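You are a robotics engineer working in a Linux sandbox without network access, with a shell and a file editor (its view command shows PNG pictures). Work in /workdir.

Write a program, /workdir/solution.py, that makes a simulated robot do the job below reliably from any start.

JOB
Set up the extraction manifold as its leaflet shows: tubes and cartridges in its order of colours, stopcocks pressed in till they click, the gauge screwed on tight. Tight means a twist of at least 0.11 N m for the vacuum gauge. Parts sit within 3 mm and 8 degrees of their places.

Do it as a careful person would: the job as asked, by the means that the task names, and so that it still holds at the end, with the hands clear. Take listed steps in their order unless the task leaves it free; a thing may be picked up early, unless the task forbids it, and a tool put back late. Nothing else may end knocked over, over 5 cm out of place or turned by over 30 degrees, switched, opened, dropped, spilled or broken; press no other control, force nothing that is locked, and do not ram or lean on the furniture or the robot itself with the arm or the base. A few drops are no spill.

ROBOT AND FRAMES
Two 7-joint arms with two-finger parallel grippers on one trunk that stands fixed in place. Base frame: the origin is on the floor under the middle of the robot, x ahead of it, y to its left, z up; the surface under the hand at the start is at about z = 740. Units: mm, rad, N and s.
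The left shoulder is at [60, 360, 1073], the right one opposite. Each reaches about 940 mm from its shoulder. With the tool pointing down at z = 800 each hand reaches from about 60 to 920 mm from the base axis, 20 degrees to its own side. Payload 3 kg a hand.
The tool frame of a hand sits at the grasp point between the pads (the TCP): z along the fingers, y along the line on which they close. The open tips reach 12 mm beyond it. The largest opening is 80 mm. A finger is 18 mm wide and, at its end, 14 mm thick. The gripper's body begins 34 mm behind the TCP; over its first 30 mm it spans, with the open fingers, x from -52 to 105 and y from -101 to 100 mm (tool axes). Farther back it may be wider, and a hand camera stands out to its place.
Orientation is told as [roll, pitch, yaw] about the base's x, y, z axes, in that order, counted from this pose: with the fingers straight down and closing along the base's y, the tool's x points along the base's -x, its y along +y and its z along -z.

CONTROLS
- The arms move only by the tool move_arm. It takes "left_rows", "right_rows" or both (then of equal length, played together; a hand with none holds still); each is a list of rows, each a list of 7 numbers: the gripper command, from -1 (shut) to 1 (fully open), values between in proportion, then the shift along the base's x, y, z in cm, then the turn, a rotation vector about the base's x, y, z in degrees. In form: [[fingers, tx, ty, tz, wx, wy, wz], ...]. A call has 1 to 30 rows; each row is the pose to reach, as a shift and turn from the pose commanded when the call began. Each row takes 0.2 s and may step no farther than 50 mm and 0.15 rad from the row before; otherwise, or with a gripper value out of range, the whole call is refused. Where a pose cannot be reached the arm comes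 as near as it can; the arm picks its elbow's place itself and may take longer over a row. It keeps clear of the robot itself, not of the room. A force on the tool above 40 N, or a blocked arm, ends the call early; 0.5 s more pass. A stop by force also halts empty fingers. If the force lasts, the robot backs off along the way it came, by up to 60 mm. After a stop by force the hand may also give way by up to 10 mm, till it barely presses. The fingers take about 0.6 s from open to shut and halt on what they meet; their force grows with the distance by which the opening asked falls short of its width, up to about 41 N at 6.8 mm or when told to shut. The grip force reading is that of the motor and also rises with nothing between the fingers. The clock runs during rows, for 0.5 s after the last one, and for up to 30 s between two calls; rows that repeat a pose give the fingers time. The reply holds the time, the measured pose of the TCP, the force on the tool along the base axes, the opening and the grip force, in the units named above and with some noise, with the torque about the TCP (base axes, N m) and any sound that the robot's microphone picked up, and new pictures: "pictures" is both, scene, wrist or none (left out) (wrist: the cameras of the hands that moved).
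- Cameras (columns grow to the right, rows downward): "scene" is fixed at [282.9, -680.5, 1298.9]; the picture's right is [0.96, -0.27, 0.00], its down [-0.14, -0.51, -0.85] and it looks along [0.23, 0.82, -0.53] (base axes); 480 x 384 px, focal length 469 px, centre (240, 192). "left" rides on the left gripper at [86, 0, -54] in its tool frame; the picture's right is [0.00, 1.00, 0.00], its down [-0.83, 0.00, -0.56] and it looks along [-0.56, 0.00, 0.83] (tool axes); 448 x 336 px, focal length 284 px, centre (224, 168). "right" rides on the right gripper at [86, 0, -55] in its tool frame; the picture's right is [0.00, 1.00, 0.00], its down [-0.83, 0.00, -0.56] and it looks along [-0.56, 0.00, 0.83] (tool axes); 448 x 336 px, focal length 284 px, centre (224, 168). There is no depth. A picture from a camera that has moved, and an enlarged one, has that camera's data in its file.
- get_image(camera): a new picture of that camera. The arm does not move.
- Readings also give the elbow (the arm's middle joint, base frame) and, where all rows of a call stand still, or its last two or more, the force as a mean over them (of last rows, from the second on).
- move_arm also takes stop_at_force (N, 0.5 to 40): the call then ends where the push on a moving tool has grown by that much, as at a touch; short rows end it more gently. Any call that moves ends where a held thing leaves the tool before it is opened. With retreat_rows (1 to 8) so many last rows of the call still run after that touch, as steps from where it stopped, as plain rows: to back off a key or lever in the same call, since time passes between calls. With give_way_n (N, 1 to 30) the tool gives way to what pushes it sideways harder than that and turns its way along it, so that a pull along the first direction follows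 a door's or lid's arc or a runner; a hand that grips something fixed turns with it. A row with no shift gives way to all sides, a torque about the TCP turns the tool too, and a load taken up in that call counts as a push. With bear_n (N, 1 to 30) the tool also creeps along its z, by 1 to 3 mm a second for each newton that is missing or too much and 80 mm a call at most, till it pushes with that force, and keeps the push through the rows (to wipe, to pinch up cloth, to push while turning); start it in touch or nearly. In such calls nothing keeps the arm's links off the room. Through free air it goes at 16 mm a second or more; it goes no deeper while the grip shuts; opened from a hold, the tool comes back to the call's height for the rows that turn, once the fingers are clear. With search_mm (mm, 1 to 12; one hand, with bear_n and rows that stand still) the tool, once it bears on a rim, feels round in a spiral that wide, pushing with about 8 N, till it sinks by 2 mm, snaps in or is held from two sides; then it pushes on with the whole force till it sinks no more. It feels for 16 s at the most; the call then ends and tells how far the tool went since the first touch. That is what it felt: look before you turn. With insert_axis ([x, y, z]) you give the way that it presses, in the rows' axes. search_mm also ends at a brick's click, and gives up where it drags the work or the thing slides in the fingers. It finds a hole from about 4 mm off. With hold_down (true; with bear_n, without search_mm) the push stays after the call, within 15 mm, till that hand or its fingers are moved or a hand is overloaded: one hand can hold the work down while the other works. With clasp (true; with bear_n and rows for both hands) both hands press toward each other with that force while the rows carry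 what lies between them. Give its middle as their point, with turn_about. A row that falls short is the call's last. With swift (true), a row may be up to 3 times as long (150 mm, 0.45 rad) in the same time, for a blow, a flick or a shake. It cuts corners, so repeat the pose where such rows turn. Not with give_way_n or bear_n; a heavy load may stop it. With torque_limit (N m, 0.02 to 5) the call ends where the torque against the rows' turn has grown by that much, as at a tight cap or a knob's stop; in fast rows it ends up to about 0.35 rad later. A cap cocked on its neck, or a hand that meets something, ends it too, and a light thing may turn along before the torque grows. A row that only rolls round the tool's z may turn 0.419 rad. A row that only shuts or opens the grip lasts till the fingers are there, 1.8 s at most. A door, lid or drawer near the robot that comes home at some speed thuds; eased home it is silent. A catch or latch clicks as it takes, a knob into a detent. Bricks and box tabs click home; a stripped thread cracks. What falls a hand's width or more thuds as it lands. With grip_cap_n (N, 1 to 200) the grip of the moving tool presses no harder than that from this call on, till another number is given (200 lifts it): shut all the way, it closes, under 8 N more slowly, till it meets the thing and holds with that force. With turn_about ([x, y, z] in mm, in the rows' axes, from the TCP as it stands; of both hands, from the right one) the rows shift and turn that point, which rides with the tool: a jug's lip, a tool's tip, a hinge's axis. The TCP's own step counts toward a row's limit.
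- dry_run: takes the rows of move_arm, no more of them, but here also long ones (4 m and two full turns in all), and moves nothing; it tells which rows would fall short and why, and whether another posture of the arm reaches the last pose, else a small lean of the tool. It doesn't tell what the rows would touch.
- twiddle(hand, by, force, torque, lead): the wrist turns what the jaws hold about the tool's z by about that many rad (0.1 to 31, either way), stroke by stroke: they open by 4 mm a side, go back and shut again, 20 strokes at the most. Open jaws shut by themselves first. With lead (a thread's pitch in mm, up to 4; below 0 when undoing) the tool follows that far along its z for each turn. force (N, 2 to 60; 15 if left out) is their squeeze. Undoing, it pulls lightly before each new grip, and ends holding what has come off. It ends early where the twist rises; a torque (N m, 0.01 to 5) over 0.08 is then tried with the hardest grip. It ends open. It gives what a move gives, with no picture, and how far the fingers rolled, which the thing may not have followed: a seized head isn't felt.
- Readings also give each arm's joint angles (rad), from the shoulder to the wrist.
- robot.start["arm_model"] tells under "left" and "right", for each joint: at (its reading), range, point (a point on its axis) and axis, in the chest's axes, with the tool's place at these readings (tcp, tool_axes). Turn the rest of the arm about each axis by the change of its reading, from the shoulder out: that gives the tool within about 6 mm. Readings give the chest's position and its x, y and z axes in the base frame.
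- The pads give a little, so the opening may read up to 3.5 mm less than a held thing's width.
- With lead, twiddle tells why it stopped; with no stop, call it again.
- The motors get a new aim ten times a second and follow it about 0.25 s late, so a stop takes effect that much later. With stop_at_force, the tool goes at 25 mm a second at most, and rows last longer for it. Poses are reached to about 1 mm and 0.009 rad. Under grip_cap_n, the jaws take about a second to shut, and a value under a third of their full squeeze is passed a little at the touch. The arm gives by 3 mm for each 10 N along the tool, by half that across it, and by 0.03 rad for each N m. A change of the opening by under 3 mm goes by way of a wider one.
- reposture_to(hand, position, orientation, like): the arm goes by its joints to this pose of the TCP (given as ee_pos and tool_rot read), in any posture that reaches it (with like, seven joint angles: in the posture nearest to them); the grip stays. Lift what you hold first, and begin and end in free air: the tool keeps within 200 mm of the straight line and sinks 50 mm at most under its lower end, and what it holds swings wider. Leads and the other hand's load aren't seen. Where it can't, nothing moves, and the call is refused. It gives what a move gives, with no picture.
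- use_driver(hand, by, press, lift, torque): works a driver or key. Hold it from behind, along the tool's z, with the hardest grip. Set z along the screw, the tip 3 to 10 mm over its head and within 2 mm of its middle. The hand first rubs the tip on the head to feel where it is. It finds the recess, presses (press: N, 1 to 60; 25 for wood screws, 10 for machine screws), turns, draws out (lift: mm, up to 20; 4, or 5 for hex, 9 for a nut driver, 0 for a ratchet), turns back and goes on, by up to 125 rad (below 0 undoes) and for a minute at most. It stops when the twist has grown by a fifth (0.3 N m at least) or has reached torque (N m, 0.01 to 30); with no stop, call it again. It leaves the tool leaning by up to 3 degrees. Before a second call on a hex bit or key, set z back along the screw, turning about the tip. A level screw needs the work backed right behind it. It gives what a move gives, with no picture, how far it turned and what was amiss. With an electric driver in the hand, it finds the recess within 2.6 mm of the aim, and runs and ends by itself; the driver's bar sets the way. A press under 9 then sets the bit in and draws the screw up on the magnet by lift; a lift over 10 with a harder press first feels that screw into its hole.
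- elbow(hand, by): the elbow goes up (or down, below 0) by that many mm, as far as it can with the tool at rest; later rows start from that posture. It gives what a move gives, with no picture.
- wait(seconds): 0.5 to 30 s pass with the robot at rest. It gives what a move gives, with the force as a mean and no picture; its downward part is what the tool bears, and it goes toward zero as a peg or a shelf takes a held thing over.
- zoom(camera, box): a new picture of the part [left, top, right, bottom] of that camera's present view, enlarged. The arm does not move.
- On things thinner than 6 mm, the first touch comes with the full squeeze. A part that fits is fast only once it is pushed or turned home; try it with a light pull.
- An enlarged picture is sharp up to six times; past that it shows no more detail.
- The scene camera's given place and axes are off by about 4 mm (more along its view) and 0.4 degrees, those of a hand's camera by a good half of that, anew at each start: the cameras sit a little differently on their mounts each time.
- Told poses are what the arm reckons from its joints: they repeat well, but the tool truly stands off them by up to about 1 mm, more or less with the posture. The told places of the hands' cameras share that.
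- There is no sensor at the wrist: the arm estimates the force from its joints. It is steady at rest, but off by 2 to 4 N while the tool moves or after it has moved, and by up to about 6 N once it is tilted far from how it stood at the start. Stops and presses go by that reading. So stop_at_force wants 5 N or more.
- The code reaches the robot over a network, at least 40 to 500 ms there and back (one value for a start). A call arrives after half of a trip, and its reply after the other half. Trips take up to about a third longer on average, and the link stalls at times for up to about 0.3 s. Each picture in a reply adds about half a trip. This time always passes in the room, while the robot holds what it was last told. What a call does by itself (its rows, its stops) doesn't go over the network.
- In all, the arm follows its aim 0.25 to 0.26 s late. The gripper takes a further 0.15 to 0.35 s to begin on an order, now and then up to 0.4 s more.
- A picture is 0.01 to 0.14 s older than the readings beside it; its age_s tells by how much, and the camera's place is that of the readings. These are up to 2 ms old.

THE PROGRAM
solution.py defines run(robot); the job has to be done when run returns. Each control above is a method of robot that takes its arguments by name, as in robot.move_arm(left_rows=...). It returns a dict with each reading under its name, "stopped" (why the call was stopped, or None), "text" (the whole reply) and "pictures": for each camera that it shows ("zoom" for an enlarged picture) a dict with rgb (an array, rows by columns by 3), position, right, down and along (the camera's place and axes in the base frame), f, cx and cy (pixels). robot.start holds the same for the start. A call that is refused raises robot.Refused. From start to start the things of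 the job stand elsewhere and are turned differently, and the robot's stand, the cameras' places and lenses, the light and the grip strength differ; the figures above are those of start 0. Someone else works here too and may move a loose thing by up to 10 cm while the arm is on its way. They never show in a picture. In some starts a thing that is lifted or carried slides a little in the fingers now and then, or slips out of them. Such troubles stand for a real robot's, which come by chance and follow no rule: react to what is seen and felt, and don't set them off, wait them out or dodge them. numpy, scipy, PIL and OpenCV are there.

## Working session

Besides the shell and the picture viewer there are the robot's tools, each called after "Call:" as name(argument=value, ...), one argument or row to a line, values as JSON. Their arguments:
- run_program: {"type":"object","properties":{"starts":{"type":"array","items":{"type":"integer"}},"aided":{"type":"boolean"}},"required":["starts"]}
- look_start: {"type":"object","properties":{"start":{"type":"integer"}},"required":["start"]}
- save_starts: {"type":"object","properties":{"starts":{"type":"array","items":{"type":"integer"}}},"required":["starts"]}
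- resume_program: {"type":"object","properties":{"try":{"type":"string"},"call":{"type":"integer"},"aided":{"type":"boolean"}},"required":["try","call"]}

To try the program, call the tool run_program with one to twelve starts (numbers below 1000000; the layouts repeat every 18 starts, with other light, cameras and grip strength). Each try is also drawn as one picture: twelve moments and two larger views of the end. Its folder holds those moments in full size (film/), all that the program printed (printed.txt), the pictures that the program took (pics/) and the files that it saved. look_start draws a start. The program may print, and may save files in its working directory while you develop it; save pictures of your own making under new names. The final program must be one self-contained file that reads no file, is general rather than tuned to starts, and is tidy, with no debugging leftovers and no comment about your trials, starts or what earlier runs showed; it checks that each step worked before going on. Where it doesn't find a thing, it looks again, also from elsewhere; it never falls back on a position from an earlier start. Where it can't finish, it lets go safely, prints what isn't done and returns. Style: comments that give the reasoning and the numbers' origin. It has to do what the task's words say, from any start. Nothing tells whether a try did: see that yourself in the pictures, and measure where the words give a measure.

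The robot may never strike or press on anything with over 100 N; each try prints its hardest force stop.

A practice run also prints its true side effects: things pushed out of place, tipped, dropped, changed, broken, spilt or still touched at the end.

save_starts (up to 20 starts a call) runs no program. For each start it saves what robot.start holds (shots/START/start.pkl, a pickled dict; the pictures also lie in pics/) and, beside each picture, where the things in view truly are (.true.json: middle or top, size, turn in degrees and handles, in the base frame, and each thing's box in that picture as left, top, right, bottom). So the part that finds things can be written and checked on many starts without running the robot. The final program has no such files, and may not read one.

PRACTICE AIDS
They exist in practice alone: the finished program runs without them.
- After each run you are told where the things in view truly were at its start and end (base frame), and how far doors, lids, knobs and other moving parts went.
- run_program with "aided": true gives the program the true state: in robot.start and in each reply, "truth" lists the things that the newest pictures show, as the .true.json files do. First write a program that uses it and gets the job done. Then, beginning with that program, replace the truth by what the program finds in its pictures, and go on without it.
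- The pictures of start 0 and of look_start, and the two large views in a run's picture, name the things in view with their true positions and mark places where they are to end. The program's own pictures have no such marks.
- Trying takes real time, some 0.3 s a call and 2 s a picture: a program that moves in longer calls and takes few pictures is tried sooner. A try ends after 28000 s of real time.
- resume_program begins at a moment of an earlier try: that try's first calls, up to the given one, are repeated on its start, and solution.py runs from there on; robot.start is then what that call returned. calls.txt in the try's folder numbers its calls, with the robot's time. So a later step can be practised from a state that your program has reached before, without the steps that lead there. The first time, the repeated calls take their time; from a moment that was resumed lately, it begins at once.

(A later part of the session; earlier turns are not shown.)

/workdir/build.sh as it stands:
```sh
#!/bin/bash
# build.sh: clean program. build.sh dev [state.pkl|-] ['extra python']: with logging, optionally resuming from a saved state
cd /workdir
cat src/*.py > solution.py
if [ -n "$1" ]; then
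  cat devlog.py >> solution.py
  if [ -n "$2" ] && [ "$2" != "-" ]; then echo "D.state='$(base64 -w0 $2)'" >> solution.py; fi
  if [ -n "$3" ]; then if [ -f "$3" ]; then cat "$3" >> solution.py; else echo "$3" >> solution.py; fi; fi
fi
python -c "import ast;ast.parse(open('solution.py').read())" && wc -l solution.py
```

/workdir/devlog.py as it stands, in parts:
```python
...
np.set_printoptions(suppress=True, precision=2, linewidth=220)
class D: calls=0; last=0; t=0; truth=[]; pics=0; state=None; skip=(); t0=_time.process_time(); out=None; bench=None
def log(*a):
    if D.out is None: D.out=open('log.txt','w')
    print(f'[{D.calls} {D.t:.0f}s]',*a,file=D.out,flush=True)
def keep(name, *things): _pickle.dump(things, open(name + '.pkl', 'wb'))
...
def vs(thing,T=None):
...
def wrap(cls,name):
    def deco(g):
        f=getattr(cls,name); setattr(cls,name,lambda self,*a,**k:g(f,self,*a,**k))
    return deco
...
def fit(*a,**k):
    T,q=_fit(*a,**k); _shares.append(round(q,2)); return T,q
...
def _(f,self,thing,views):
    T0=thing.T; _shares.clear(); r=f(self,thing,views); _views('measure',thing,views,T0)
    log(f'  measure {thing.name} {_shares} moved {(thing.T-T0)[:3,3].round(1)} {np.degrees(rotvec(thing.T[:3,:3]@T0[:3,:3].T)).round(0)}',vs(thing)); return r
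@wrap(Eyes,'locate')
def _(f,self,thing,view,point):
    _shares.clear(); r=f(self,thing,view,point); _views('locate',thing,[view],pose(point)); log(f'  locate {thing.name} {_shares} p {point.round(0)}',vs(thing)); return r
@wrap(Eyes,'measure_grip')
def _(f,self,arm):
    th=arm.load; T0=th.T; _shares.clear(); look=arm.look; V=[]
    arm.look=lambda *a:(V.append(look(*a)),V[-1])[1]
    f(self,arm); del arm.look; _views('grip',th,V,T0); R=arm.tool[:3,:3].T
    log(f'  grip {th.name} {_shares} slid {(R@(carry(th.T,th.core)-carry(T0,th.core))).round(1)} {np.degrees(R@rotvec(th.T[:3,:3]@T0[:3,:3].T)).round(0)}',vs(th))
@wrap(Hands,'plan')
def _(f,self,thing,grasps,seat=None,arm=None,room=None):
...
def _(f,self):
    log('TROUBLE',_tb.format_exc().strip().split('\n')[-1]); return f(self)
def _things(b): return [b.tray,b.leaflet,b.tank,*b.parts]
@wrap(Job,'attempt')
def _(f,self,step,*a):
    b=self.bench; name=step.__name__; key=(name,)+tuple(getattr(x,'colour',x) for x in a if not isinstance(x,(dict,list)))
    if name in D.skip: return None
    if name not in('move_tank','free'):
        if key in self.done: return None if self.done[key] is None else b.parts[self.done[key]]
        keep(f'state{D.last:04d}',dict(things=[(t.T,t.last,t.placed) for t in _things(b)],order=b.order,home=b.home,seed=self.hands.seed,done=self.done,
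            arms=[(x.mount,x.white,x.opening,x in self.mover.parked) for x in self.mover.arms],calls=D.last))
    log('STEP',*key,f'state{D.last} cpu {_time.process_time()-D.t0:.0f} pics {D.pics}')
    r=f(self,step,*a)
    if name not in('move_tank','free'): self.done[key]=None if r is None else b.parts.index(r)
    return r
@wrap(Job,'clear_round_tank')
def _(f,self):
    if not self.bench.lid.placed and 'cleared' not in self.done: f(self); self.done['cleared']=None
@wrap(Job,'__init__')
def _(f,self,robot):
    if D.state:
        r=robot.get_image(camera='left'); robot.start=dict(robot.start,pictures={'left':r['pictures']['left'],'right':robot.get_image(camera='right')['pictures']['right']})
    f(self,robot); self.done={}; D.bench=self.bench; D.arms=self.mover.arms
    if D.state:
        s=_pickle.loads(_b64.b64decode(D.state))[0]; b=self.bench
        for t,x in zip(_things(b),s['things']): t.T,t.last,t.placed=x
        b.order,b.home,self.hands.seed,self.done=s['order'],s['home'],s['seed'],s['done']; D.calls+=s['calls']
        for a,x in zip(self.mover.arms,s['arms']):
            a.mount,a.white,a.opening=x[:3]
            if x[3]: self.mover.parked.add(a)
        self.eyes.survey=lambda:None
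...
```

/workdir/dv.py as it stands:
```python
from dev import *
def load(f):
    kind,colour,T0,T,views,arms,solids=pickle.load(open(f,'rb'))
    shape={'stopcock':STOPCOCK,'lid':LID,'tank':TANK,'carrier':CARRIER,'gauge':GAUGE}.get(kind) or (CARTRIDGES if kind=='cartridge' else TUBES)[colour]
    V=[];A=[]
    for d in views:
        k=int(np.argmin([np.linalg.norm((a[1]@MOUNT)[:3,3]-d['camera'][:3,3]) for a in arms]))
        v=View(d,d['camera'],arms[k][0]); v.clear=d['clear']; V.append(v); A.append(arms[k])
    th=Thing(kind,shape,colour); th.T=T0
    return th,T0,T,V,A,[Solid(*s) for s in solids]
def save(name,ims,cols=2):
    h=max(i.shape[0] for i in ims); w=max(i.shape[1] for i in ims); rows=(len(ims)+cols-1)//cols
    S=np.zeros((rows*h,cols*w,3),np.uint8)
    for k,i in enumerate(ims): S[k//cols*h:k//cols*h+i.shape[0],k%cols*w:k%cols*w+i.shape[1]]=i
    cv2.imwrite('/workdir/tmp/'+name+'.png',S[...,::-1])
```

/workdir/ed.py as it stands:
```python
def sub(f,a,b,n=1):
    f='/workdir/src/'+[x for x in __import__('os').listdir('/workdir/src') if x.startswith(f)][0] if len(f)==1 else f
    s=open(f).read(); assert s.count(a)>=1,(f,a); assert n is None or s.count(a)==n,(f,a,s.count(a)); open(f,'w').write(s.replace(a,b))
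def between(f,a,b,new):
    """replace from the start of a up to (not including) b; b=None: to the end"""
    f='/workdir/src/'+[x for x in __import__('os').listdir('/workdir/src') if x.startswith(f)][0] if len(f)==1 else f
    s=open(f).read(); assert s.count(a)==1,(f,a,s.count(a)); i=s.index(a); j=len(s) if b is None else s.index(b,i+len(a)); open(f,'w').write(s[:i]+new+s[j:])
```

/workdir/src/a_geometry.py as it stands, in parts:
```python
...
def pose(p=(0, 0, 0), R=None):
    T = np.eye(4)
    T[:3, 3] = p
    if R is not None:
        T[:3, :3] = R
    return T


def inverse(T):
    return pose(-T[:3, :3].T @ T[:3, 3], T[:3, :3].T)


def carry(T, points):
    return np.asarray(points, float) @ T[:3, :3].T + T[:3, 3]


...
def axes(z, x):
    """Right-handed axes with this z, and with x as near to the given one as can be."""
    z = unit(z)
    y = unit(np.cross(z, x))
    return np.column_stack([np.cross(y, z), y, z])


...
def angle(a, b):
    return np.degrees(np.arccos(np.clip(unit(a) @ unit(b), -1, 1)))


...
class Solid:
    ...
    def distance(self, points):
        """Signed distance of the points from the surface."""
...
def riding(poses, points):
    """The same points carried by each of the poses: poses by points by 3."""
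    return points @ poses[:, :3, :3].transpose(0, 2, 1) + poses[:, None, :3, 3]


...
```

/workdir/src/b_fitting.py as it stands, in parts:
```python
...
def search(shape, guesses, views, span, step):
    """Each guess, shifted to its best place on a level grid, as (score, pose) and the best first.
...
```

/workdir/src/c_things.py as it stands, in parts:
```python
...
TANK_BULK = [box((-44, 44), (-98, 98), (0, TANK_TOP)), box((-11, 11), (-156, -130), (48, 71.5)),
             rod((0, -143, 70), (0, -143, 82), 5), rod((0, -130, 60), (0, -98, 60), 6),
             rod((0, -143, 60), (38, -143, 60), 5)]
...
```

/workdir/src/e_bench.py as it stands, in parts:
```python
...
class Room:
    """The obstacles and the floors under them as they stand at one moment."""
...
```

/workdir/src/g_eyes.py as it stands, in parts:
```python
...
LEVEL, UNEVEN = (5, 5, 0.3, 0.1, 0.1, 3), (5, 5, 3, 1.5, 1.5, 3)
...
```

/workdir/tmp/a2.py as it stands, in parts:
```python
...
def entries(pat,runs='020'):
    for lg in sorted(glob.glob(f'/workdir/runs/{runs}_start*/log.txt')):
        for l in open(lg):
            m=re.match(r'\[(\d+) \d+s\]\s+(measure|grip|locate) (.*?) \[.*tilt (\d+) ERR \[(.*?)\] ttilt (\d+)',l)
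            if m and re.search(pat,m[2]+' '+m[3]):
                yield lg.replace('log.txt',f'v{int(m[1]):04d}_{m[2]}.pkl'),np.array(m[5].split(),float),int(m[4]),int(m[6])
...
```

```bash
cd /workdir && python - <<'E'
from ed import *
between('i','        if away_from:','        free = bench.room([tank])','''        grid = (range(-140, 61, 10), range(-100, 231, 10)) if away_from else (range(-25, 26, 5),) * 2
        places = np.array([bench.home @ pose((x, y, 0)) for x, y in itertools.product(*grid)])
        costs = np.linalg.norm(places[:, :3, 3] - bench.home[:3, 3], axis=1) / 10
        for point in away_from:         # the hand is at ease 130 mm from the tank
            seen = riding(np.linalg.inv(places), np.array([point + 60 * Z]))[:, 0]
            costs += np.maximum(130 - np.min([solid.distance(seen) for solid in TANK_BULK], 0), 0)
''')
E
cat > tmp/simall.sh <<'E'
cd /workdir; export OMP_NUM_THREADS=1
python sim.py 5 4 16 1 3 6 7 8 > tmp/simA.txt 2>&1 &
python sim.py 9 10 11 14 17 12 15 2 > tmp/simB.txt 2>&1 &
E
bash tmp/simall.sh
python - <<'E'
from ed import *
f='/workdir/devlog.py'
sub(f,'''def _(f,self,arm):
    th=arm.load; T0=th.T;''','''def _(f,self,arm,socket=None):
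    th=arm.load; T0=th.T; S0=socket and socket.T;''')
sub(f,"f(self,arm); del arm.look;","f(self,arm,socket); del arm.look;")
sub(f,""".round(0)}',vs(th))
@wrap(Hands,'plan')""",""".round(0)}',vs(th),f'socket {(socket.T-S0)[:3,3].round(1)} '+vs(socket) if socket else '')
@wrap(Hands,'plan')""")
sub(f,"T0=thing.T; _shares.clear(); r=f(self,thing,views); _views","T0=thing.T; _shares.clear()\n    if not thing.upright: return f(self,thing,views)\n    r=f(self,thing,views); _views")
sub(f,"log(f'  locate {thing.name} {_shares} p {point.round(0)}',vs(thing))","log(f'  locate {thing.name} {_shares[1::2]} {r} p {point.round(0)}',vs(thing))")
between(f,"@wrap(Job,'attempt')","@wrap(Job,'clear_round_tank')","""@wrap(Job,'attempt')
def _(f,self,step,*a):
    b=self.bench; name=step.__name__; key=(name,)+tuple(getattr(x,'colour',x) for x in a if not isinstance(x,(dict,list)))
    if name in D.skip or key in D.done: return None
    if name not in('move_tank','free'):
        keep(f'state{D.last:04d}',dict(things=[(t.T,t.last,t.placed) for t in _things(b)],order=b.order,home=b.home,seed=self.hands.seed,done=self.done,
            arms=[(x.mount,x.white,x.opening,x in self.mover.parked,x.clicks) for x in self.mover.arms],calls=D.last))
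    log('STEP',*key,f'state{D.last} cpu {_time.process_time()-D.t0:.0f} pics {D.pics}')
    f(self,step,*a)
    if name in('sink_carrier','stand_tube','close_lid'): self.done[key]=None
""")
sub(f,"s['done']; D.calls+=s['calls']","s['done']; D.calls+=s['calls']; D.done=set(self.done)")
sub(f,"a.mount,a.white,a.opening=x[:3]","a.mount,a.white,a.opening=x[:3]; a.clicks=x[4]")
sub(f,"class D: calls=0;","class D: done=(); calls=0;")
sub(f,"log('TROUBLE',_tb.format_exc().strip().split('\\n')[-1]); return f(self)","s=_tb.format_exc().strip(); log('TROUBLE',s.split('\\n')[-1] if 'Trouble' in s.split('\\n')[-1] else s); return f(self)")
sub(f,"    if not self.bench.lid.placed and 'cleared' not in self.done: f(self); self.done['cleared']=None","""    if not self.bench.lid.placed and 'cleared' not in self.done: f(self); self.done['cleared']=None
@wrap(Job,'do')
def _(f,self):
    try: f(self)
    except Exception: log(_tb.format_exc()); raise
@wrap(Hands,'press')
def _(f,self,top):
    log('PRESS',top.round()); return f(self,top)
@wrap(Job,'review')
def _(f,self):
    log('REVIEW'); return f(self)""")
E
./build.sh dev; cd tmp; cat > a12.py <<'E'
from a2 import *
class B(Bench):
    def room(s,but=(),finished=False): return Room(s.S,[])
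for f,err,tilt,tt in entries('(measure|grip) .*tube'):
    th,T0,T,V,A,S=load(f); true=carry(T,(0,0,50))-err
    if 'measure' in f:
        G=search(th.shape,[T0],V,8,2)[0][1]; T2,q=fit(th.shape,G,V,4,LEVEL,screens=S[:0] if T[2,3]>755 else S)
    else:
        tool=A[0][1]; basis = axes(T0[:3, 2], np.cross(tool[:3, 1], T0[:3, 2])); T2,q=fit(th.shape,T0,V,2,(1.5,.4,1.5,.7,3,.7),basis,(),carry(inverse(T0)@tool,3.35*Z),4)
    print(f[-22:-4][-13:],err,(carry(T2,(0,0,50))-true).round(1),round(q,2),round(angle(T2[:3,2],Z),1),tt,end=' | ')
E
python a12.py | fold -w 3000 | head -2
```

```text
2065 solution.py
v0061_measure [0.  0.2 0.1] [0.  0.2 0.1] 0.69 0.1 0 | t0/v0067_grip [ 0.2  0.3 -0.4] [ 0.2  1.  -1.2] 0.6 1.0 0 | t0/v0069_grip [-0.  -0.4 -0.3] [ 0.  -0.2 -0.5] 0.72 0.7 1 | v0076_measure [ 0.2  0.4 -1.3] [ 0.2  0.4 -1.3] 0.53 0.1 0 | v0078_measure [0.  0.3 0.1] [0.  0.3 0.1] 0.67 0.1 0 | t0/v0084_grip [ 0.4 -0.  -0.7] [ 0.4 -0.  -0.5] 0.8 0.7 0 | t0/v0086_grip [-0.4  0.7 -0.4] [-0.4  0.7 -0.3] 0.8 0.5 0 | v0093_measure [-0.8 -0.1 -1.2] [-0.8  0.2 -1.2] 0.29 0.1 0 | v0095_measure [-0.1  0.5  0.2] [-0.1  0.5  0.2] 0.59 0.1 0 | t0/v0101_grip [-0.2  0.6 -1. ] [-0.3  1.2 -1.7] 0.5 0.8 0 | t0/v0103_grip [-0.2  0.4 -0.5] [-0.2  0.4 -0.4] 0.66 0.3 0 | v0110_measure [ 0.4  0.6 -1.1] [ 0.4  0.6 -1.1] 0.5 0.1 0 | v0112_measure [0.3 0.6 0.1] [0.3 0.6 0.1] 0.62 0.1 0 | t0/v0118_grip [-0.   0.1 -0.7] [-0.   0.4 -1. ] 0.44 0.5 0 | t0/v0120_grip [-0.5  0.7 -0. ] [-0.5  0.7  0.1] 0.71 0.6 0 | v0127_measure [-0.2  0.2 -1. ] [-0.2  0.2 -1. ] 0.32 0.1 0 | v0048_measure [ 0.  -0.4  0.1] [ 0.  -0.4  0.1] 0.55 0.0 0 | 12/v0054_grip [ 0.1  1.2 -1.9] [-0.1  0.3 -0.7] 0.49 0.9 0 | 12/v0056_grip [ 0.3  1.7 -2.4] [ 0.2  1.3 -2. ] 0.68 1.5 1 | v0063_measure [-0.   0.2 -1.1] [ 0.   0.2 -1.1] 0.45 0.1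 0 | v0065_measure [-0.3 -0.2  0.2] [-0.3 -0.2  0.2] 0.7 0.0 0 | 12/v0071_grip [-0.2 -0.8  0.7] [-0.2 -0.9  1. ] 0.68 0.5 0 | 12/v0073_grip [-0.6 -0.2 -0.4] [-0.7  0.4 -1.2] 0.7 0.8 0 | v0080_measure [-0.1 -0.2 -1. ] [-0.2 -0.6 -1. ] 0.28 0.1 0 | v0083_measure [-0.1  0.2  0.2] [-0.1  0.2  0.2] 0.56 0.1 0 | 12/v0089_grip [ 0.  -2.2 -2.3] [ 0.  -0.6 -0.1] 0.57 0.4 0 | 12/v0092_grip [ 0.3  1.9 -2.7] [ 0.1  2.  -2.9] 0.54 0.6 0 | v0099_measure [ 0.6 -0.1 -1. ] [ 0.6 -0.1 -1. ] 0.45 0.1 0 | v0101_measure [-0.  -1.1  0.1] [ 0.  -1.1  0.1] 0.51 0.0 0 | 12/v0107_grip [-0.1 -0.3  0.4] [-0.2 -0.1  0.1] 0.46 0.5 0 | 12/v0109_grip [-0.2  1.8 -2.2] [-0.3  0.4 -0.3] 0.55 0.1 0 | v0116_measure [ 0.2 -0.5 -0.9] [ 0.2 -0.5 -0.9] 0.32 0.1 0 | v0044_measure [ 0.3 -0.3 -0.6] [ 0.3 -0.3 -0.6] 0.65 0.1 0 | 15/v0050_grip [-0.3 -1.2 -1.5] [-0.3 -1.1 -1.5] 0.56 0.4 1 | 15/v0052_grip [ 0.3 -0.8 -1.2] [ 0.3 -0.7 -1.1] 0.67 0.3 1 | v0059_measure [-0.6 -0.1 -1.2] [-0.6 -0.1 -1.2] 0.27 0.0 0 | v0062_measure [ 0.3  0.4 -0.4] [ 0.3  0.4 -0.4] 0.72 0.1 0 | 15/v0068_grip [ 0.5  0.4 -0.8] [ 0.5  0.5 -0.7] 0.8 1.3 0 | 15/v0070_grip [-0.2  0.5 -0.6] [-0.2  0.6 -0.5] 0.8 0.8 0 | v0077_measure [ 0.7 -0.  -1.3] [-0.4 -8.9 -1.3] 0.18 0.0 0 | v0079_measure [ 0.1  0.8 -0.6] [ 0.1  0.8 -0.6] 0.66 0.1 0 | 15/v0085_grip [-0.1  0.8 -1.1] [-0.2  1.3 -1.5] 0.54 0.9 0 | 15/v0087_grip [-0.6  1.5 -0.5] [-0.6  1.5 -0.3] 0.65 0.8 0 | v0094_measure [ 0.6  0.9 -1.3] [ 0.6  0.9 -1.3] 0.5 0.0 0 | v0096_measure [ 0.4  0.3 -0.5] [ 0.4  0.3 -0.5] 0.65 0.1 0 | 15/v0102_grip [ 0.4  0.8 -0.5] [ 0.3  1.5 -1.2] 0.56 1.2 0 | 15/v0104_grip [-0.2  0.8 -0.2] [-0.2  1.  -0.2] 0.68 1.3 0 | v0111_measure [-0.   0.7 -1.3] [ 0.   0.7 -1.3] 0.31 0.0 0 | v0049_measure [0.2 0.3 0.4] [0.2 0.3 0.4] 0.71 0.1 0 | t2/v0055_grip [ 0.2  0.5 -0.1] [ 0.1  1.2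 -0.
9] 0.63 0.8 0 | t2/v0057_grip [-0.9  1.4 -0.6] [-0.9  1.8 -1. ] 0.72 0.8 1 | v0064_measure [-0.6  0.7 -1. ] [-0.6  0.7 -1. ] 0.55 0.3 0 | v0066_measure [-0.   0.6  0.4] [0.  0.6 0.4] 0.77 0.1 0 | t2/v0072_grip [-0.4  0.3  0.7] [-0.4  0.4  0.8] 0.78 0.7 0 | t2/v0074_grip [-0.4  0.8  0.3] [-0.4  1.1  0.1] 0.74 0.6 0 | v0081_measure [-0.2  0.6 -0.9] [-0.2  0.6 -0.9] 0.28 0.3 0 | v0083_measure [0.1 0.6 0.4] [0.1 0.6 0.4] 0.57 0.1 0 | t2/v0089_grip [ 0.7  1.3 -0.2] [ 0.6  1.7 -0.7] 0.52 0.6 0 | t2/v0091_grip [-0.5  1.1  0.2] [-0.5  0.9  0.4] 0.6 0.0 1 | v0098_measure [-0.3  1.  -0.6] [-0.3  1.  -0.6] 0.49 0.3 0 | v0100_measure [0.2 0.7 0.3] [0.2 0.7 0.3] 0.62 0.1 0 | t2/v0106_grip [0.6 0.8 0.7] [0.4 1.4 0.1] 0.49 0.7 0 | t2/v0108_grip [-0.4  0.4 -0.1] [-0.4  0.5 -0.1] 0.69 0.8 0 | v0115_measure [-0.5 -0.  -0.4] [-0.5 -0.  -0.4] 0.33 0.3 0 | 
```

```bash
cd /workdir/tmp; cat > a12.py <<'E'
from a2 import *
for f,err,tilt,tt in entries('(measure) .*tube'):
    th,T0,T,V,A,S=load(f); true=carry(T,(0,0,50))-err
    if T[2,3]<755: continue
    S=[s for s in S if not (s.half[0]==44 and s.half[2]>60)]
    out=[]
    for sh in (th.shape,):
        G=search(sh,[T0],V,8,2)[0][1]; T2,q=fit(sh,G,V,4,LEVEL,screens=S); out+=[(carry(T2,(0,0,50))-true).round(1)[:2],round(q,2)]
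    old=[l for l in open(f[:f.rindex('/')]+'/log.txt') if l.startswith(f'[{int(f[-16:-12])} ') and 'measure' in l][0]
    print(re.search(r'\[0[^\]]*\]',old[5:])[0],*out,end=' | ')
E
python a12.py; cat simA.txt simB.txt
```

```text
[0.75] [0.2 0.4] 0.76 | [0.8] [-0.8 -0.1] 0.8 | [0.7] [0.4 0.6] 0.7 | [0.45] [-0.2  0.2] 0.42 | [0.65] [0.  0.2] 0.64 | [0.79] [-0.1 -0.2] 0.79 | [0.65] [ 0.6 -0.1] 0.64 | [0.45] [ 0.2 -0.5] 0.4 | [0.39] [-0.6 -0.1] 0.35 | [0.88] [0.7 0. ] 0.88 | [0.72] [0.6 0.9] 0.72 | [0.42] [0.  0.7] 0.38 | [0.78] [-0.6  0.7] 0.78 | [0.82] [-0.2  0.6] 0.82 | [0.71] [-0.3  1. ] 0.7 | [0.46] [-0.5 -0. ] 0.42 | 
```

Call:
run_program(
  starts=[13,5,22,34,19,21,24,25],
  aided=true,
)

```text
start 13: the program ran to its end; ended at 353 s after 191 calls; force stops 0; side effects: none; picture: runs/021_start13/film.png
truly, at the start (base frame, mm): tube carrier middle [629.0, 349.0, 802.0], turned 81.0 degrees; manifold lid middle [735.0, 338.0, 767.0], turned -90.0 degrees; collection tube middle [760.0, -174.0, 796.0], turned -90.0 degrees; extraction cartridge middle [593.0, -273.0, 753.0], turned -173.0 degrees; collection tube middle [760.0, -90.0, 796.0], turned -90.0 degrees; extraction cartridge middle [513.0, -161.0, 756.0], turned -91.0 degrees; collection tube middle [760.0, -216.0, 796.0], turned -90.0 degrees; extraction cartridge middle [518.0, -39.0, 757.0], turned 115.0 degrees; collection tube middle [760.0, -132.0, 796.0], turned -90.0 degrees; extraction cartridge middle [521.0, 10.0, 756.0], turned -57.0 degrees; stopcock middle [655.0, -283.0, 746.0], turned -148.0 degrees; stopcock middle [795.0, -13.0, 752.0], turned -78.0 degrees; stopcock middle [554.0, 112.0, 752.0], turned 100.0 degrees; stopcock middle [497.0,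 -104.0, 756.0], turned 111.0 degrees; vacuum gauge middle [516.0, -235.0, 762.0], turned -167.0 degrees; manifold tank middle [700.0, 79.0, 812.0], turned -90.0 degrees
truly, at the end (base frame, mm): tube carrier middle [700.0, 108.0, 813.0], turned -90.0 degrees; manifold lid middle [735.0, 338.0, 767.0], turned -90.0 degrees; collection tube middle [700.0, 177.0, 811.0], turned -90.0 degrees; extraction cartridge middle [594.0, -273.0, 753.0], turned -171.0 degrees; collection tube middle [759.0, -46.0, 770.0], turned 138.0 degrees; extraction cartridge middle [513.0, -161.0, 756.0], turned -91.0 degrees; collection tube middle [760.0, -216.0, 796.0], turned -90.0 degrees; extraction cartridge middle [520.0, -42.0, 757.0], turned 113.0 degrees; collection tube middle [760.0, -132.0, 796.0], turned -90.0 degrees; extraction cartridge middle [521.0, 10.0, 756.0], turned -57.0 degrees; stopcock middle [655.0, -283.0, 746.0], turned -148.0 degrees; stopcock middle [795.0, -13.0, 752.0], turned -78.0 degrees; stopcock middle [554.0, 112.0, 752.0], turned 100.0 degrees; vacuum gauge middle [516.0, -235.0, 762.0], turned -167.0 degrees
Trouble: the yellow tube does not go in.
Trouble: the yellow tube is not where it should be.
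Trouble: no hand has room to take the stopcock.
Trouble: no hand has room to take the stopcock.
Trouble: no hand has room to take the stopcock.
Stopping: it went wrong 5 times over.
Not done: yellow tube, green tube, blue tube, lid, stopcock, stopcock, stopcock, stopcock, red cartridge, yellow cartridge, green cartridge, blue cartridge, gauge, tightening the gauge.
robot 353s cpu 69s calls 191 pics 56

start 5: the program ran to its end; ended at 538 s after 223 calls; force stops 0; side effects: none; picture: runs/021_start5/film.png
truly, at the start (base frame, mm): tube carrier middle [410.0, 388.0, 802.0], turned -90.0 degrees; manifold lid middle [535.0, 388.0, 767.0], turned -90.0 degrees; collection tube middle [560.0, -124.0, 796.0], turned -90.0 degrees; extraction cartridge middle [321.0, -226.0, 753.0], turned -174.0 degrees; collection tube middle [560.0, -40.0, 796.0], turned -90.0 degrees; extraction cartridge middle [599.0, -222.0, 749.0], turned 105.0 degrees; collection tube middle [560.0, -166.0, 796.0], turned -90.0 degrees; extraction cartridge middle [342.0, 241.0, 755.0], turned 35.0 degrees; collection tube middle [560.0, -82.0, 796.0], turned -90.0 degrees; extraction cartridge middle [368.0, 6.0, 755.0], turned 81.0 degrees; stopcock middle [403.0, -238.0, 746.0], turned -18.0 degrees; stopcock middle [401.0, 160.0, 752.0], turned 5.0 degrees; stopcock middle [322.0, -105.0, 752.0], turned 158.0 degrees; vacuum gauge middle [310.0, 106.0, 762.0], turned -122.0 degrees; manifold tank middle [500.0, 129.0, 812.0], turned -90.0 degrees; manifold kit tray middle [455.0, 150.0, 758.0], turned -90.0 degrees
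truly, at the end (base frame, mm): tube carrier middle [336.0, 373.0, 815.0], turned 93.0 degrees; manifold lid middle [535.0, 388.0, 767.0], turned -90.0 degrees; collection tube middle [332.0, 442.0, 813.0], turned -98.0 degrees; extraction cartridge middle [321.0, -226.0, 753.0], turned -174.0 degrees; collection tube middle [334.0, 402.0, 813.0], turned -88.0 degrees; extraction cartridge middle [599.0, -222.0, 749.0], turned 105.0 degrees; collection tube middle [337.0, 344.0, 813.0], turned -102.0 degrees; extraction cartridge middle [317.0, 183.0, 755.0], turned -162.0 degrees; collection tube middle [339.0, 304.0, 813.0], turned -103.0 degrees; extraction cartridge middle [368.0, 7.0, 755.0], turned 81.0 degrees; stopcock middle [524.0, -21.0, 752.0], turned 12.0 degrees; stopcock middle [403.0, -238.0, 746.0], turned -18.0 degrees; stopcock middle [401.0, 160.0, 752.0], turned 4.0 degrees; stopcock middle [322.0, -105.0, 752.0], turned 158.0 degrees; vacuum gauge middle [313.0, 123.0, 764.0], turned -118.0 degrees; manifold tank middle [337.0, 343.0, 815.0], turned -87.0 degrees
Trouble: the tank is not where it should be.
Trouble: the right hand cannot get where it should.
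Then the tank slipped out of the fingers.
Trouble: the tank is nowhere to be seen.
Trouble: the tank is nowhere to be seen.
Trouble: the tank is nowhere to be seen.
Stopping: it went wrong 5 times over.
Not done: lid, stopcock, stopcock, stopcock, stopcock, red cartridge, yellow cartridge, green cartridge, blue cartridge, gauge, tightening the gauge.
robot 538s cpu 83s calls 223 pics 66

start 22: the program ran to its end; ended at 1123 s after 411 calls; force stops 0; side effects: none; picture: runs/021_start22/film.png
truly, at the start (base frame, mm): tube carrier middle [497.0, 355.0, 802.0], turned -86.0 degrees; manifold lid middle [685.0, 388.0, 767.0], turned -90.0 degrees; collection tube middle [710.0, -124.0, 796.0], turned -90.0 degrees; extraction cartridge middle [674.0, -100.0, 755.0], turned 176.0 degrees; collection tube middle [710.0, -40.0, 796.0], turned -90.0 degrees; extraction cartridge middle [740.0, 20.0, 756.0], turned 79.0 degrees; collection tube middle [710.0, -166.0, 796.0], turned -90.0 degrees; extraction cartridge middle [659.0, -172.0, 757.0], turned -178.0 degrees; collection tube middle [710.0, -82.0, 796.0], turned -90.0 degrees; extraction cartridge middle [500.0, 181.0, 755.0], turned -162.0 degrees; stopcock middle [430.0, -180.0, 746.0], turned 145.0 degrees; stopcock middle [656.0, -227.0, 746.0], turned -67.0 degrees; stopcock middle [561.0, 35.0, 752.0], turned -157.0 degrees; stopcock middle [582.0, -119.0, 752.0], turned -24.0 degrees; vacuum gauge middle [471.0, 53.0, 762.0], turned -158.0 degrees; manifold tank middle [650.0, 129.0, 812.0], turned -90.0 degrees
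truly, at the end (base frame, mm): tube carrier middle [651.0, 157.0, 813.0], turned -90.0 degrees; manifold lid middle [650.0, 157.0, 893.0], turned -90.0 degrees; collection tube middle [651.0, 226.0, 811.0], turned -90.0 degrees; extraction cartridge middle [684.0, -76.0, 755.0], turned -175.0 degrees; extraction cartridge middle [650.0, 186.0, 944.0], turned -11.0 degrees; extraction cartridge middle [650.0, 128.0, 944.0], turned -144.0 degrees; extraction cartridge middle [503.0, 182.0, 755.0], turned -162.0 degrees; stopcock middle [645.0, 128.0, 899.0], turned -90.0 degrees; stopcock middle [645.0, 186.0, 899.0], turned -90.0 degrees; stopcock middle [645.0, 88.0, 899.0], turned -91.0 degrees; stopcock middle [645.0, 226.0, 899.0], turned -88.0 degrees; vacuum gauge middle [471.0, 53.0, 762.0], turned -158.0 degrees
Trouble: the stopcock slipped out of the fingers.
Trouble: the fingers missed the red cartridge.
Trouble: no hand has room to take the red cartridge.
Trouble: no hand has room to take the red cartridge.
Trouble: no hand has room to take the red cartridge.
Trouble: no hand has room to take the red cartridge.
Stopping: it went wrong 5 times over.
Not done: red cartridge, blue cartridge, gauge, tightening the gauge.
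robot 1122s cpu 242s calls 411 pics 93

start 34: the program ran to its end; ended at 1345 s after 539 calls; force stops 0; side effects: none; picture: runs/021_start34/film.png
truly, at the start (base frame, mm): tube carrier middle [400.0, 211.0, 802.0], turned 88.0 degrees; manifold lid middle [535.0, 238.0, 767.0], turned -90.0 degrees; collection tube middle [560.0, -274.0, 796.0], turned -90.0 degrees; extraction cartridge middle [545.0, -425.0, 749.0], turned 90.0 degrees; collection tube middle [560.0, -190.0, 796.0], turned -90.0 degrees; extraction cartridge middle [419.0, -251.0, 755.0], turned -158.0 degrees; collection tube middle [560.0, -316.0, 796.0], turned -90.0 degrees; extraction cartridge middle [422.0, -370.0, 753.0], turned -149.0 degrees; collection tube middle [560.0, -232.0, 796.0], turned -90.0 degrees; extraction cartridge middle [592.0, -118.0, 756.0], turned 58.0 degrees; stopcock middle [382.0, 69.0, 752.0], turned 86.0 degrees; stopcock middle [500.0, -367.0, 747.0], turned 76.0 degrees; stopcock middle [526.0, -197.0, 752.0], turned 132.0 degrees; stopcock middle [350.0, -360.0, 749.0], turned 93.0 degrees; vacuum gauge middle [332.0, -25.0, 762.0], turned -178.0 degrees; manifold tank middle [500.0, -21.0, 812.0], turned -90.0 degrees
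truly, at the end (base frame, mm): tube carrier middle [506.0, 23.0, 813.0], turned 90.0 degrees; manifold lid middle [505.0, 21.0, 893.0], turned -90.0 degrees; extraction cartridge middle [573.0, -521.0, 749.0], turned 50.0 degrees; extraction cartridge middle [505.0, 50.0, 944.0], turned -53.0 degrees; extraction cartridge middle [505.0, -8.0, 944.0], turned -129.0 degrees; collection tube middle [506.0, -46.0, 811.0], turned -92.0 degrees; extraction cartridge middle [592.0, -117.0, 756.0], turned 58.0 degrees; stopcock middle [500.0, -8.0, 899.0], turned -89.0 degrees; stopcock middle [500.0, 90.0, 899.0], turned -89.0 degrees; stopcock middle [500.0, -47.0, 899.0], turned -92.0 degrees; vacuum gauge middle [332.0, -25.0, 762.0], turned -178.0 degrees
Trouble: the right hand cannot get where it should.
Trouble: the fingers met something on their way down to the stopcock.
Trouble: the fingers met something on their way down to the stopcock.
Trouble: the fingers met something on their way down to the stopcock.
Trouble: no hand has room to take the red cartridge.
Trouble: no hand has room to take the red cartridge.
Trouble: no hand has room to take the red cartridge.
Trouble: the red cartridge slipped out of the fingers.
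Trouble: no hand has room to take the red cartridge.
Stopping: it went wrong 5 times over.
Not done: red cartridge, blue cartridge, gauge, tightening the gauge.
robot 1345s cpu 364s calls 539 pics 115

start 19: the program ran to its end; ended at 578 s after 288 calls; force stops 0; side effects: none; picture: runs/021_start19/film.png
truly, at the start (base frame, mm): tube carrier middle [444.0, 354.0, 802.0], turned -131.0 degrees; manifold lid middle [585.0, 338.0, 767.0], turned -90.0 degrees; collection tube middle [610.0, -174.0, 796.0], turned -90.0 degrees; extraction cartridge middle [447.0, 200.0, 755.0], turned -80.0 degrees; collection tube middle [610.0, -90.0, 796.0], turned -90.0 degrees; extraction cartridge middle [470.0, -81.0, 755.0], turned 0.0 degrees; collection tube middle [610.0, -216.0, 796.0], turned -90.0 degrees; extraction cartridge middle [382.0, -171.0, 755.0], turned -155.0 degrees; collection tube middle [610.0, -132.0, 796.0], turned -90.0 degrees; extraction cartridge middle [499.0, -244.0, 757.0], turned 58.0 degrees; stopcock middle [330.0, 78.0, 746.0], turned -37.0 degrees; stopcock middle [705.0, -148.0, 746.0], turned -133.0 degrees; stopcock middle [332.0, -143.0, 746.0], turned -134.0 degrees; stopcock middle [415.0, 118.0, 752.0], turned 41.0 degrees; vacuum gauge middle [462.0, 26.0, 762.0], turned 132.0 degrees; manifold tank middle [550.0, 79.0, 812.0], turned -90.0 degrees
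truly, at the end (base frame, mm): tube carrier middle [550.0, 106.0, 813.0], turned 90.0 degrees; manifold lid middle [550.0, 108.0, 893.0], turned -89.0 degrees; collection tube middle [551.0, 175.0, 811.0], turned -91.0 degrees; extraction cartridge middle [447.0, 200.0, 755.0], turned -80.0 degrees; collection tube middle [550.0, 135.0, 811.0], turned -90.0 degrees; extraction cartridge middle [470.0, -81.0, 755.0], turned 0.0 degrees; collection tube middle [550.0, 77.0, 811.0], turned -91.0 degrees; extraction cartridge middle [382.0, -170.0, 755.0], turned -155.0 degrees; collection tube middle [550.0, 37.0, 811.0], turned -90.0 degrees; extraction cartridge middle [499.0, -244.0, 757.0], turned 59.0 degrees; stopcock middle [536.0, 186.0, 897.0], turned 178.0 degrees; stopcock middle [705.0, -148.0, 746.0], turned -133.0 degrees; stopcock middle [545.0, 137.0, 899.0], turned -90.0 degrees; stopcock middle [416.0, 118.0, 752.0], turned 41.0 degrees; vacuum gauge middle [462.0, 26.0, 762.0], turned 132.0 degrees
Trouble: the fingers missed the stopcock.
Trouble: the fingers missed the stopcock.
Trouble: the fingers missed the stopcock.
Trouble: the fingers missed the stopcock.
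Trouble: the fingers missed the stopcock.
Stopping: it went wrong 5 times over.
Not done: stopcock, stopcock, stopcock, red cartridge, yellow cartridge, green cartridge, blue cartridge, gauge, tightening the gauge.
robot 578s cpu 82s calls 288 pics 81

start 21: the program ran to its end; ended at 966 s after 405 calls; force stops 0; side effects: none; picture: runs/021_start21/film.png
truly, at the start (base frame, mm): tube carrier middle [345.0, 243.0, 802.0], turned 83.0 degrees; manifold lid middle [510.0, 297.0, 767.0], turned 165.0 degrees; collection tube middle [560.0, -224.0, 796.0], turned -90.0 degrees; extraction cartridge middle [515.0, -135.0, 755.0], turned -22.0 degrees; collection tube middle [560.0, -140.0, 796.0], turned -90.0 degrees; extraction cartridge middle [354.0, -328.0, 749.0], turned 83.0 degrees; collection tube middle [560.0, -266.0, 796.0], turned -90.0 degrees; extraction cartridge middle [247.0, -316.0, 747.0], turned -140.0 degrees; collection tube middle [560.0, -182.0, 796.0], turned -90.0 degrees; extraction cartridge middle [624.0, -355.0, 749.0], turned -176.0 degrees; stopcock middle [281.0, -29.0, 746.0], turned 155.0 degrees; stopcock middle [628.0, -286.0, 746.0], turned 6.0 degrees; stopcock middle [410.0, -322.0, 746.0], turned -3.0 degrees; stopcock middle [407.0, -270.0, 752.0], turned -15.0 degrees; vacuum gauge middle [356.0, 29.0, 762.0], turned 38.0 degrees; manifold tank middle [500.0, 29.0, 812.0], turned -90.0 degrees
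truly, at the end (base frame, mm): tube carrier middle [500.0, 58.0, 813.0], turned 90.0 degrees; manifold lid middle [501.0, 195.0, 842.0], turned 90.0 degrees; collection tube middle [500.0, 127.0, 811.0], turned -100.0 degrees; extraction cartridge middle [515.0, -135.0, 755.0], turned -22.0 degrees; collection tube middle [500.0, 87.0, 811.0], turned -90.0 degrees; extraction cartridge middle [564.0, 296.0, 755.0], turned 31.0 degrees; collection tube middle [500.0, 29.0, 811.0], turned -90.0 degrees; extraction cartridge middle [247.0, -316.0, 747.0], turned -140.0 degrees; collection tube middle [500.0, -11.0, 811.0], turned -105.0 degrees; extraction cartridge middle [583.0, -411.0, 749.0], turned -176.0 degrees; stopcock middle [496.0, 189.0, 871.0], turned -89.0 degrees; stopcock middle [496.0, 227.0, 781.0], turned -84.0 degrees; stopcock middle [498.0, 214.0, 814.0], turned -164.0 degrees; vacuum gauge middle [356.0, 29.0, 762.0], turned 38.0 degrees
Trouble: the lid slipped out of the fingers.
Trouble: the left hand cannot get where it should.
Trouble: the left hand cannot get where it should.
Trouble: the left hand cannot get where it should.
Trouble: the left hand cannot get where it should.
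Trouble: the left hand cannot get where it should.
Stopping: it went wrong 5 times over.
Not done: red cartridge, green cartridge, blue cartridge, gauge, clicking every stopcock in, tightening the gauge.
robot 966s cpu 189s calls 405 pics 84

start 24: the program ran to its end; ended at 1312 s after 504 calls; force stops 0; side effects: none; picture: runs/021_start24/film.png
truly, at the start (base frame, mm): tube carrier middle [510.0, 338.0, 802.0], turned -90.0 degrees; manifold lid middle [635.0, 338.0, 767.0], turned -90.0 degrees; collection tube middle [660.0, -174.0, 796.0], turned -90.0 degrees; extraction cartridge middle [454.0, -52.0, 755.0], turned 1.0 degrees; collection tube middle [660.0, -90.0, 796.0], turned -90.0 degrees; extraction cartridge middle [508.0, -157.0, 755.0], turned 21.0 degrees; collection tube middle [660.0, -216.0, 796.0], turned -90.0 degrees; extraction cartridge middle [477.0, 204.0, 755.0], turned -143.0 degrees; collection tube middle [660.0, -132.0, 796.0], turned -90.0 degrees; extraction cartridge middle [450.0, 111.0, 755.0], turned 29.0 degrees; stopcock middle [557.0, -268.0, 746.0], turned 81.0 degrees; stopcock middle [606.0, -102.0, 752.0], turned 9.0 degrees; stopcock middle [681.0, 57.0, 752.0], turned 91.0 degrees; stopcock middle [695.0, -196.0, 752.0], turned 172.0 degrees; vacuum gauge middle [440.0, 260.0, 762.0], turned -9.0 degrees; manifold tank middle [600.0, 79.0, 812.0], turned -90.0 degrees
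truly, at the end (base frame, mm): tube carrier middle [591.0, 103.0, 813.0], turned -90.0 degrees; manifold lid middle [592.0, 104.0, 893.0], turned -90.0 degrees; extraction cartridge middle [592.0, 75.0, 944.0], turned -144.0 degrees; extraction cartridge middle [631.0, 383.0, 755.0], turned 113.0 degrees; stopcock middle [587.0, 75.0, 899.0], turned -90.0 degrees; stopcock middle [587.0, 35.0, 899.0], turned -91.0 degrees; vacuum gauge middle [440.0, 260.0, 762.0], turned -9.0 degrees
Trouble: no hand has room to take the blue cartridge.
Trouble: no hand has room to take the blue cartridge.
Trouble: no hand has room to take the blue cartridge.
Trouble: no hand has room to take the blue cartridge.
Trouble: no hand has room to take the blue cartridge.
Stopping: it went wrong 5 times over.
Not done: blue cartridge, gauge, tightening the gauge.
robot 1312s cpu 326s calls 504 pics 104

start 25: the program ran to its end; ended at 1305 s after 484 calls; force stops 0; side effects: none; picture: runs/021_start25/film.png
truly, at the start (base frame, mm): tube carrier middle [510.0, 388.0, 802.0], turned -90.0 degrees; manifold lid middle [635.0, 388.0, 767.0], turned -90.0 degrees; collection tube middle [660.0, -124.0, 796.0], turned -90.0 degrees; extraction cartridge middle [736.0, -188.0, 755.0], turned 64.0 degrees; collection tube middle [660.0, -40.0, 796.0], turned -90.0 degrees; extraction cartridge middle [452.0, 34.0, 755.0], turned 26.0 degrees; collection tube middle [660.0, -166.0, 796.0], turned -90.0 degrees; extraction cartridge middle [542.0, -188.0, 757.0], turned -97.0 degrees; collection tube middle [660.0, -82.0, 796.0], turned -90.0 degrees; extraction cartridge middle [518.0, -20.0, 755.0], turned -12.0 degrees; stopcock middle [701.0, -141.0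, 753.0], turned 2.0 degrees; stopcock middle [404.0, 15.0, 754.0], turned -116.0 degrees; stopcock middle [411.0, -128.0, 752.0], turned -172.0 degrees; stopcock middle [760.0, -146.0, 746.0], turned -126.0 degrees; vacuum gauge middle [426.0, 347.0, 762.0], turned 51.0 degrees; manifold tank middle [600.0, 129.0, 812.0], turned -90.0 degrees
truly, at the end (base frame, mm): tube carrier middle [600.0, 156.0, 813.0], turned -91.0 degrees; manifold lid middle [600.0, 158.0, 893.0], turned -90.0 degrees; collection tube middle [601.0, 225.0, 811.0], turned -90.0 degrees; extraction cartridge middle [601.0, 227.0, 944.0], turned 39.0 degrees; collection tube middle [600.0, 185.0, 811.0], turned -91.0 degrees; extraction cartridge middle [600.0, 187.0, 944.0], turned -74.0 degrees; collection tube middle [600.0, 127.0, 811.0], turned -90.0 degrees; extraction cartridge middle [600.0, 129.0, 944.0], turned -43.0 degrees; collection tube middle [599.0, 87.0, 811.0], turned -91.0 degrees; extraction cartridge middle [600.0, 89.0, 944.0], turned 170.0 degrees; stopcock middle [595.0, 89.0, 899.0], turned -91.0 degrees; stopcock middle [595.0, 187.0, 899.0], turned -91.0 degrees; stopcock middle [595.0, 227.0, 899.0], turned -90.0 degrees; stopcock middle [595.0, 129.0, 899.0], turned -90.0 degrees
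The manifold is set up.
robot 1305s cpu 174s calls 484 pics 103
```

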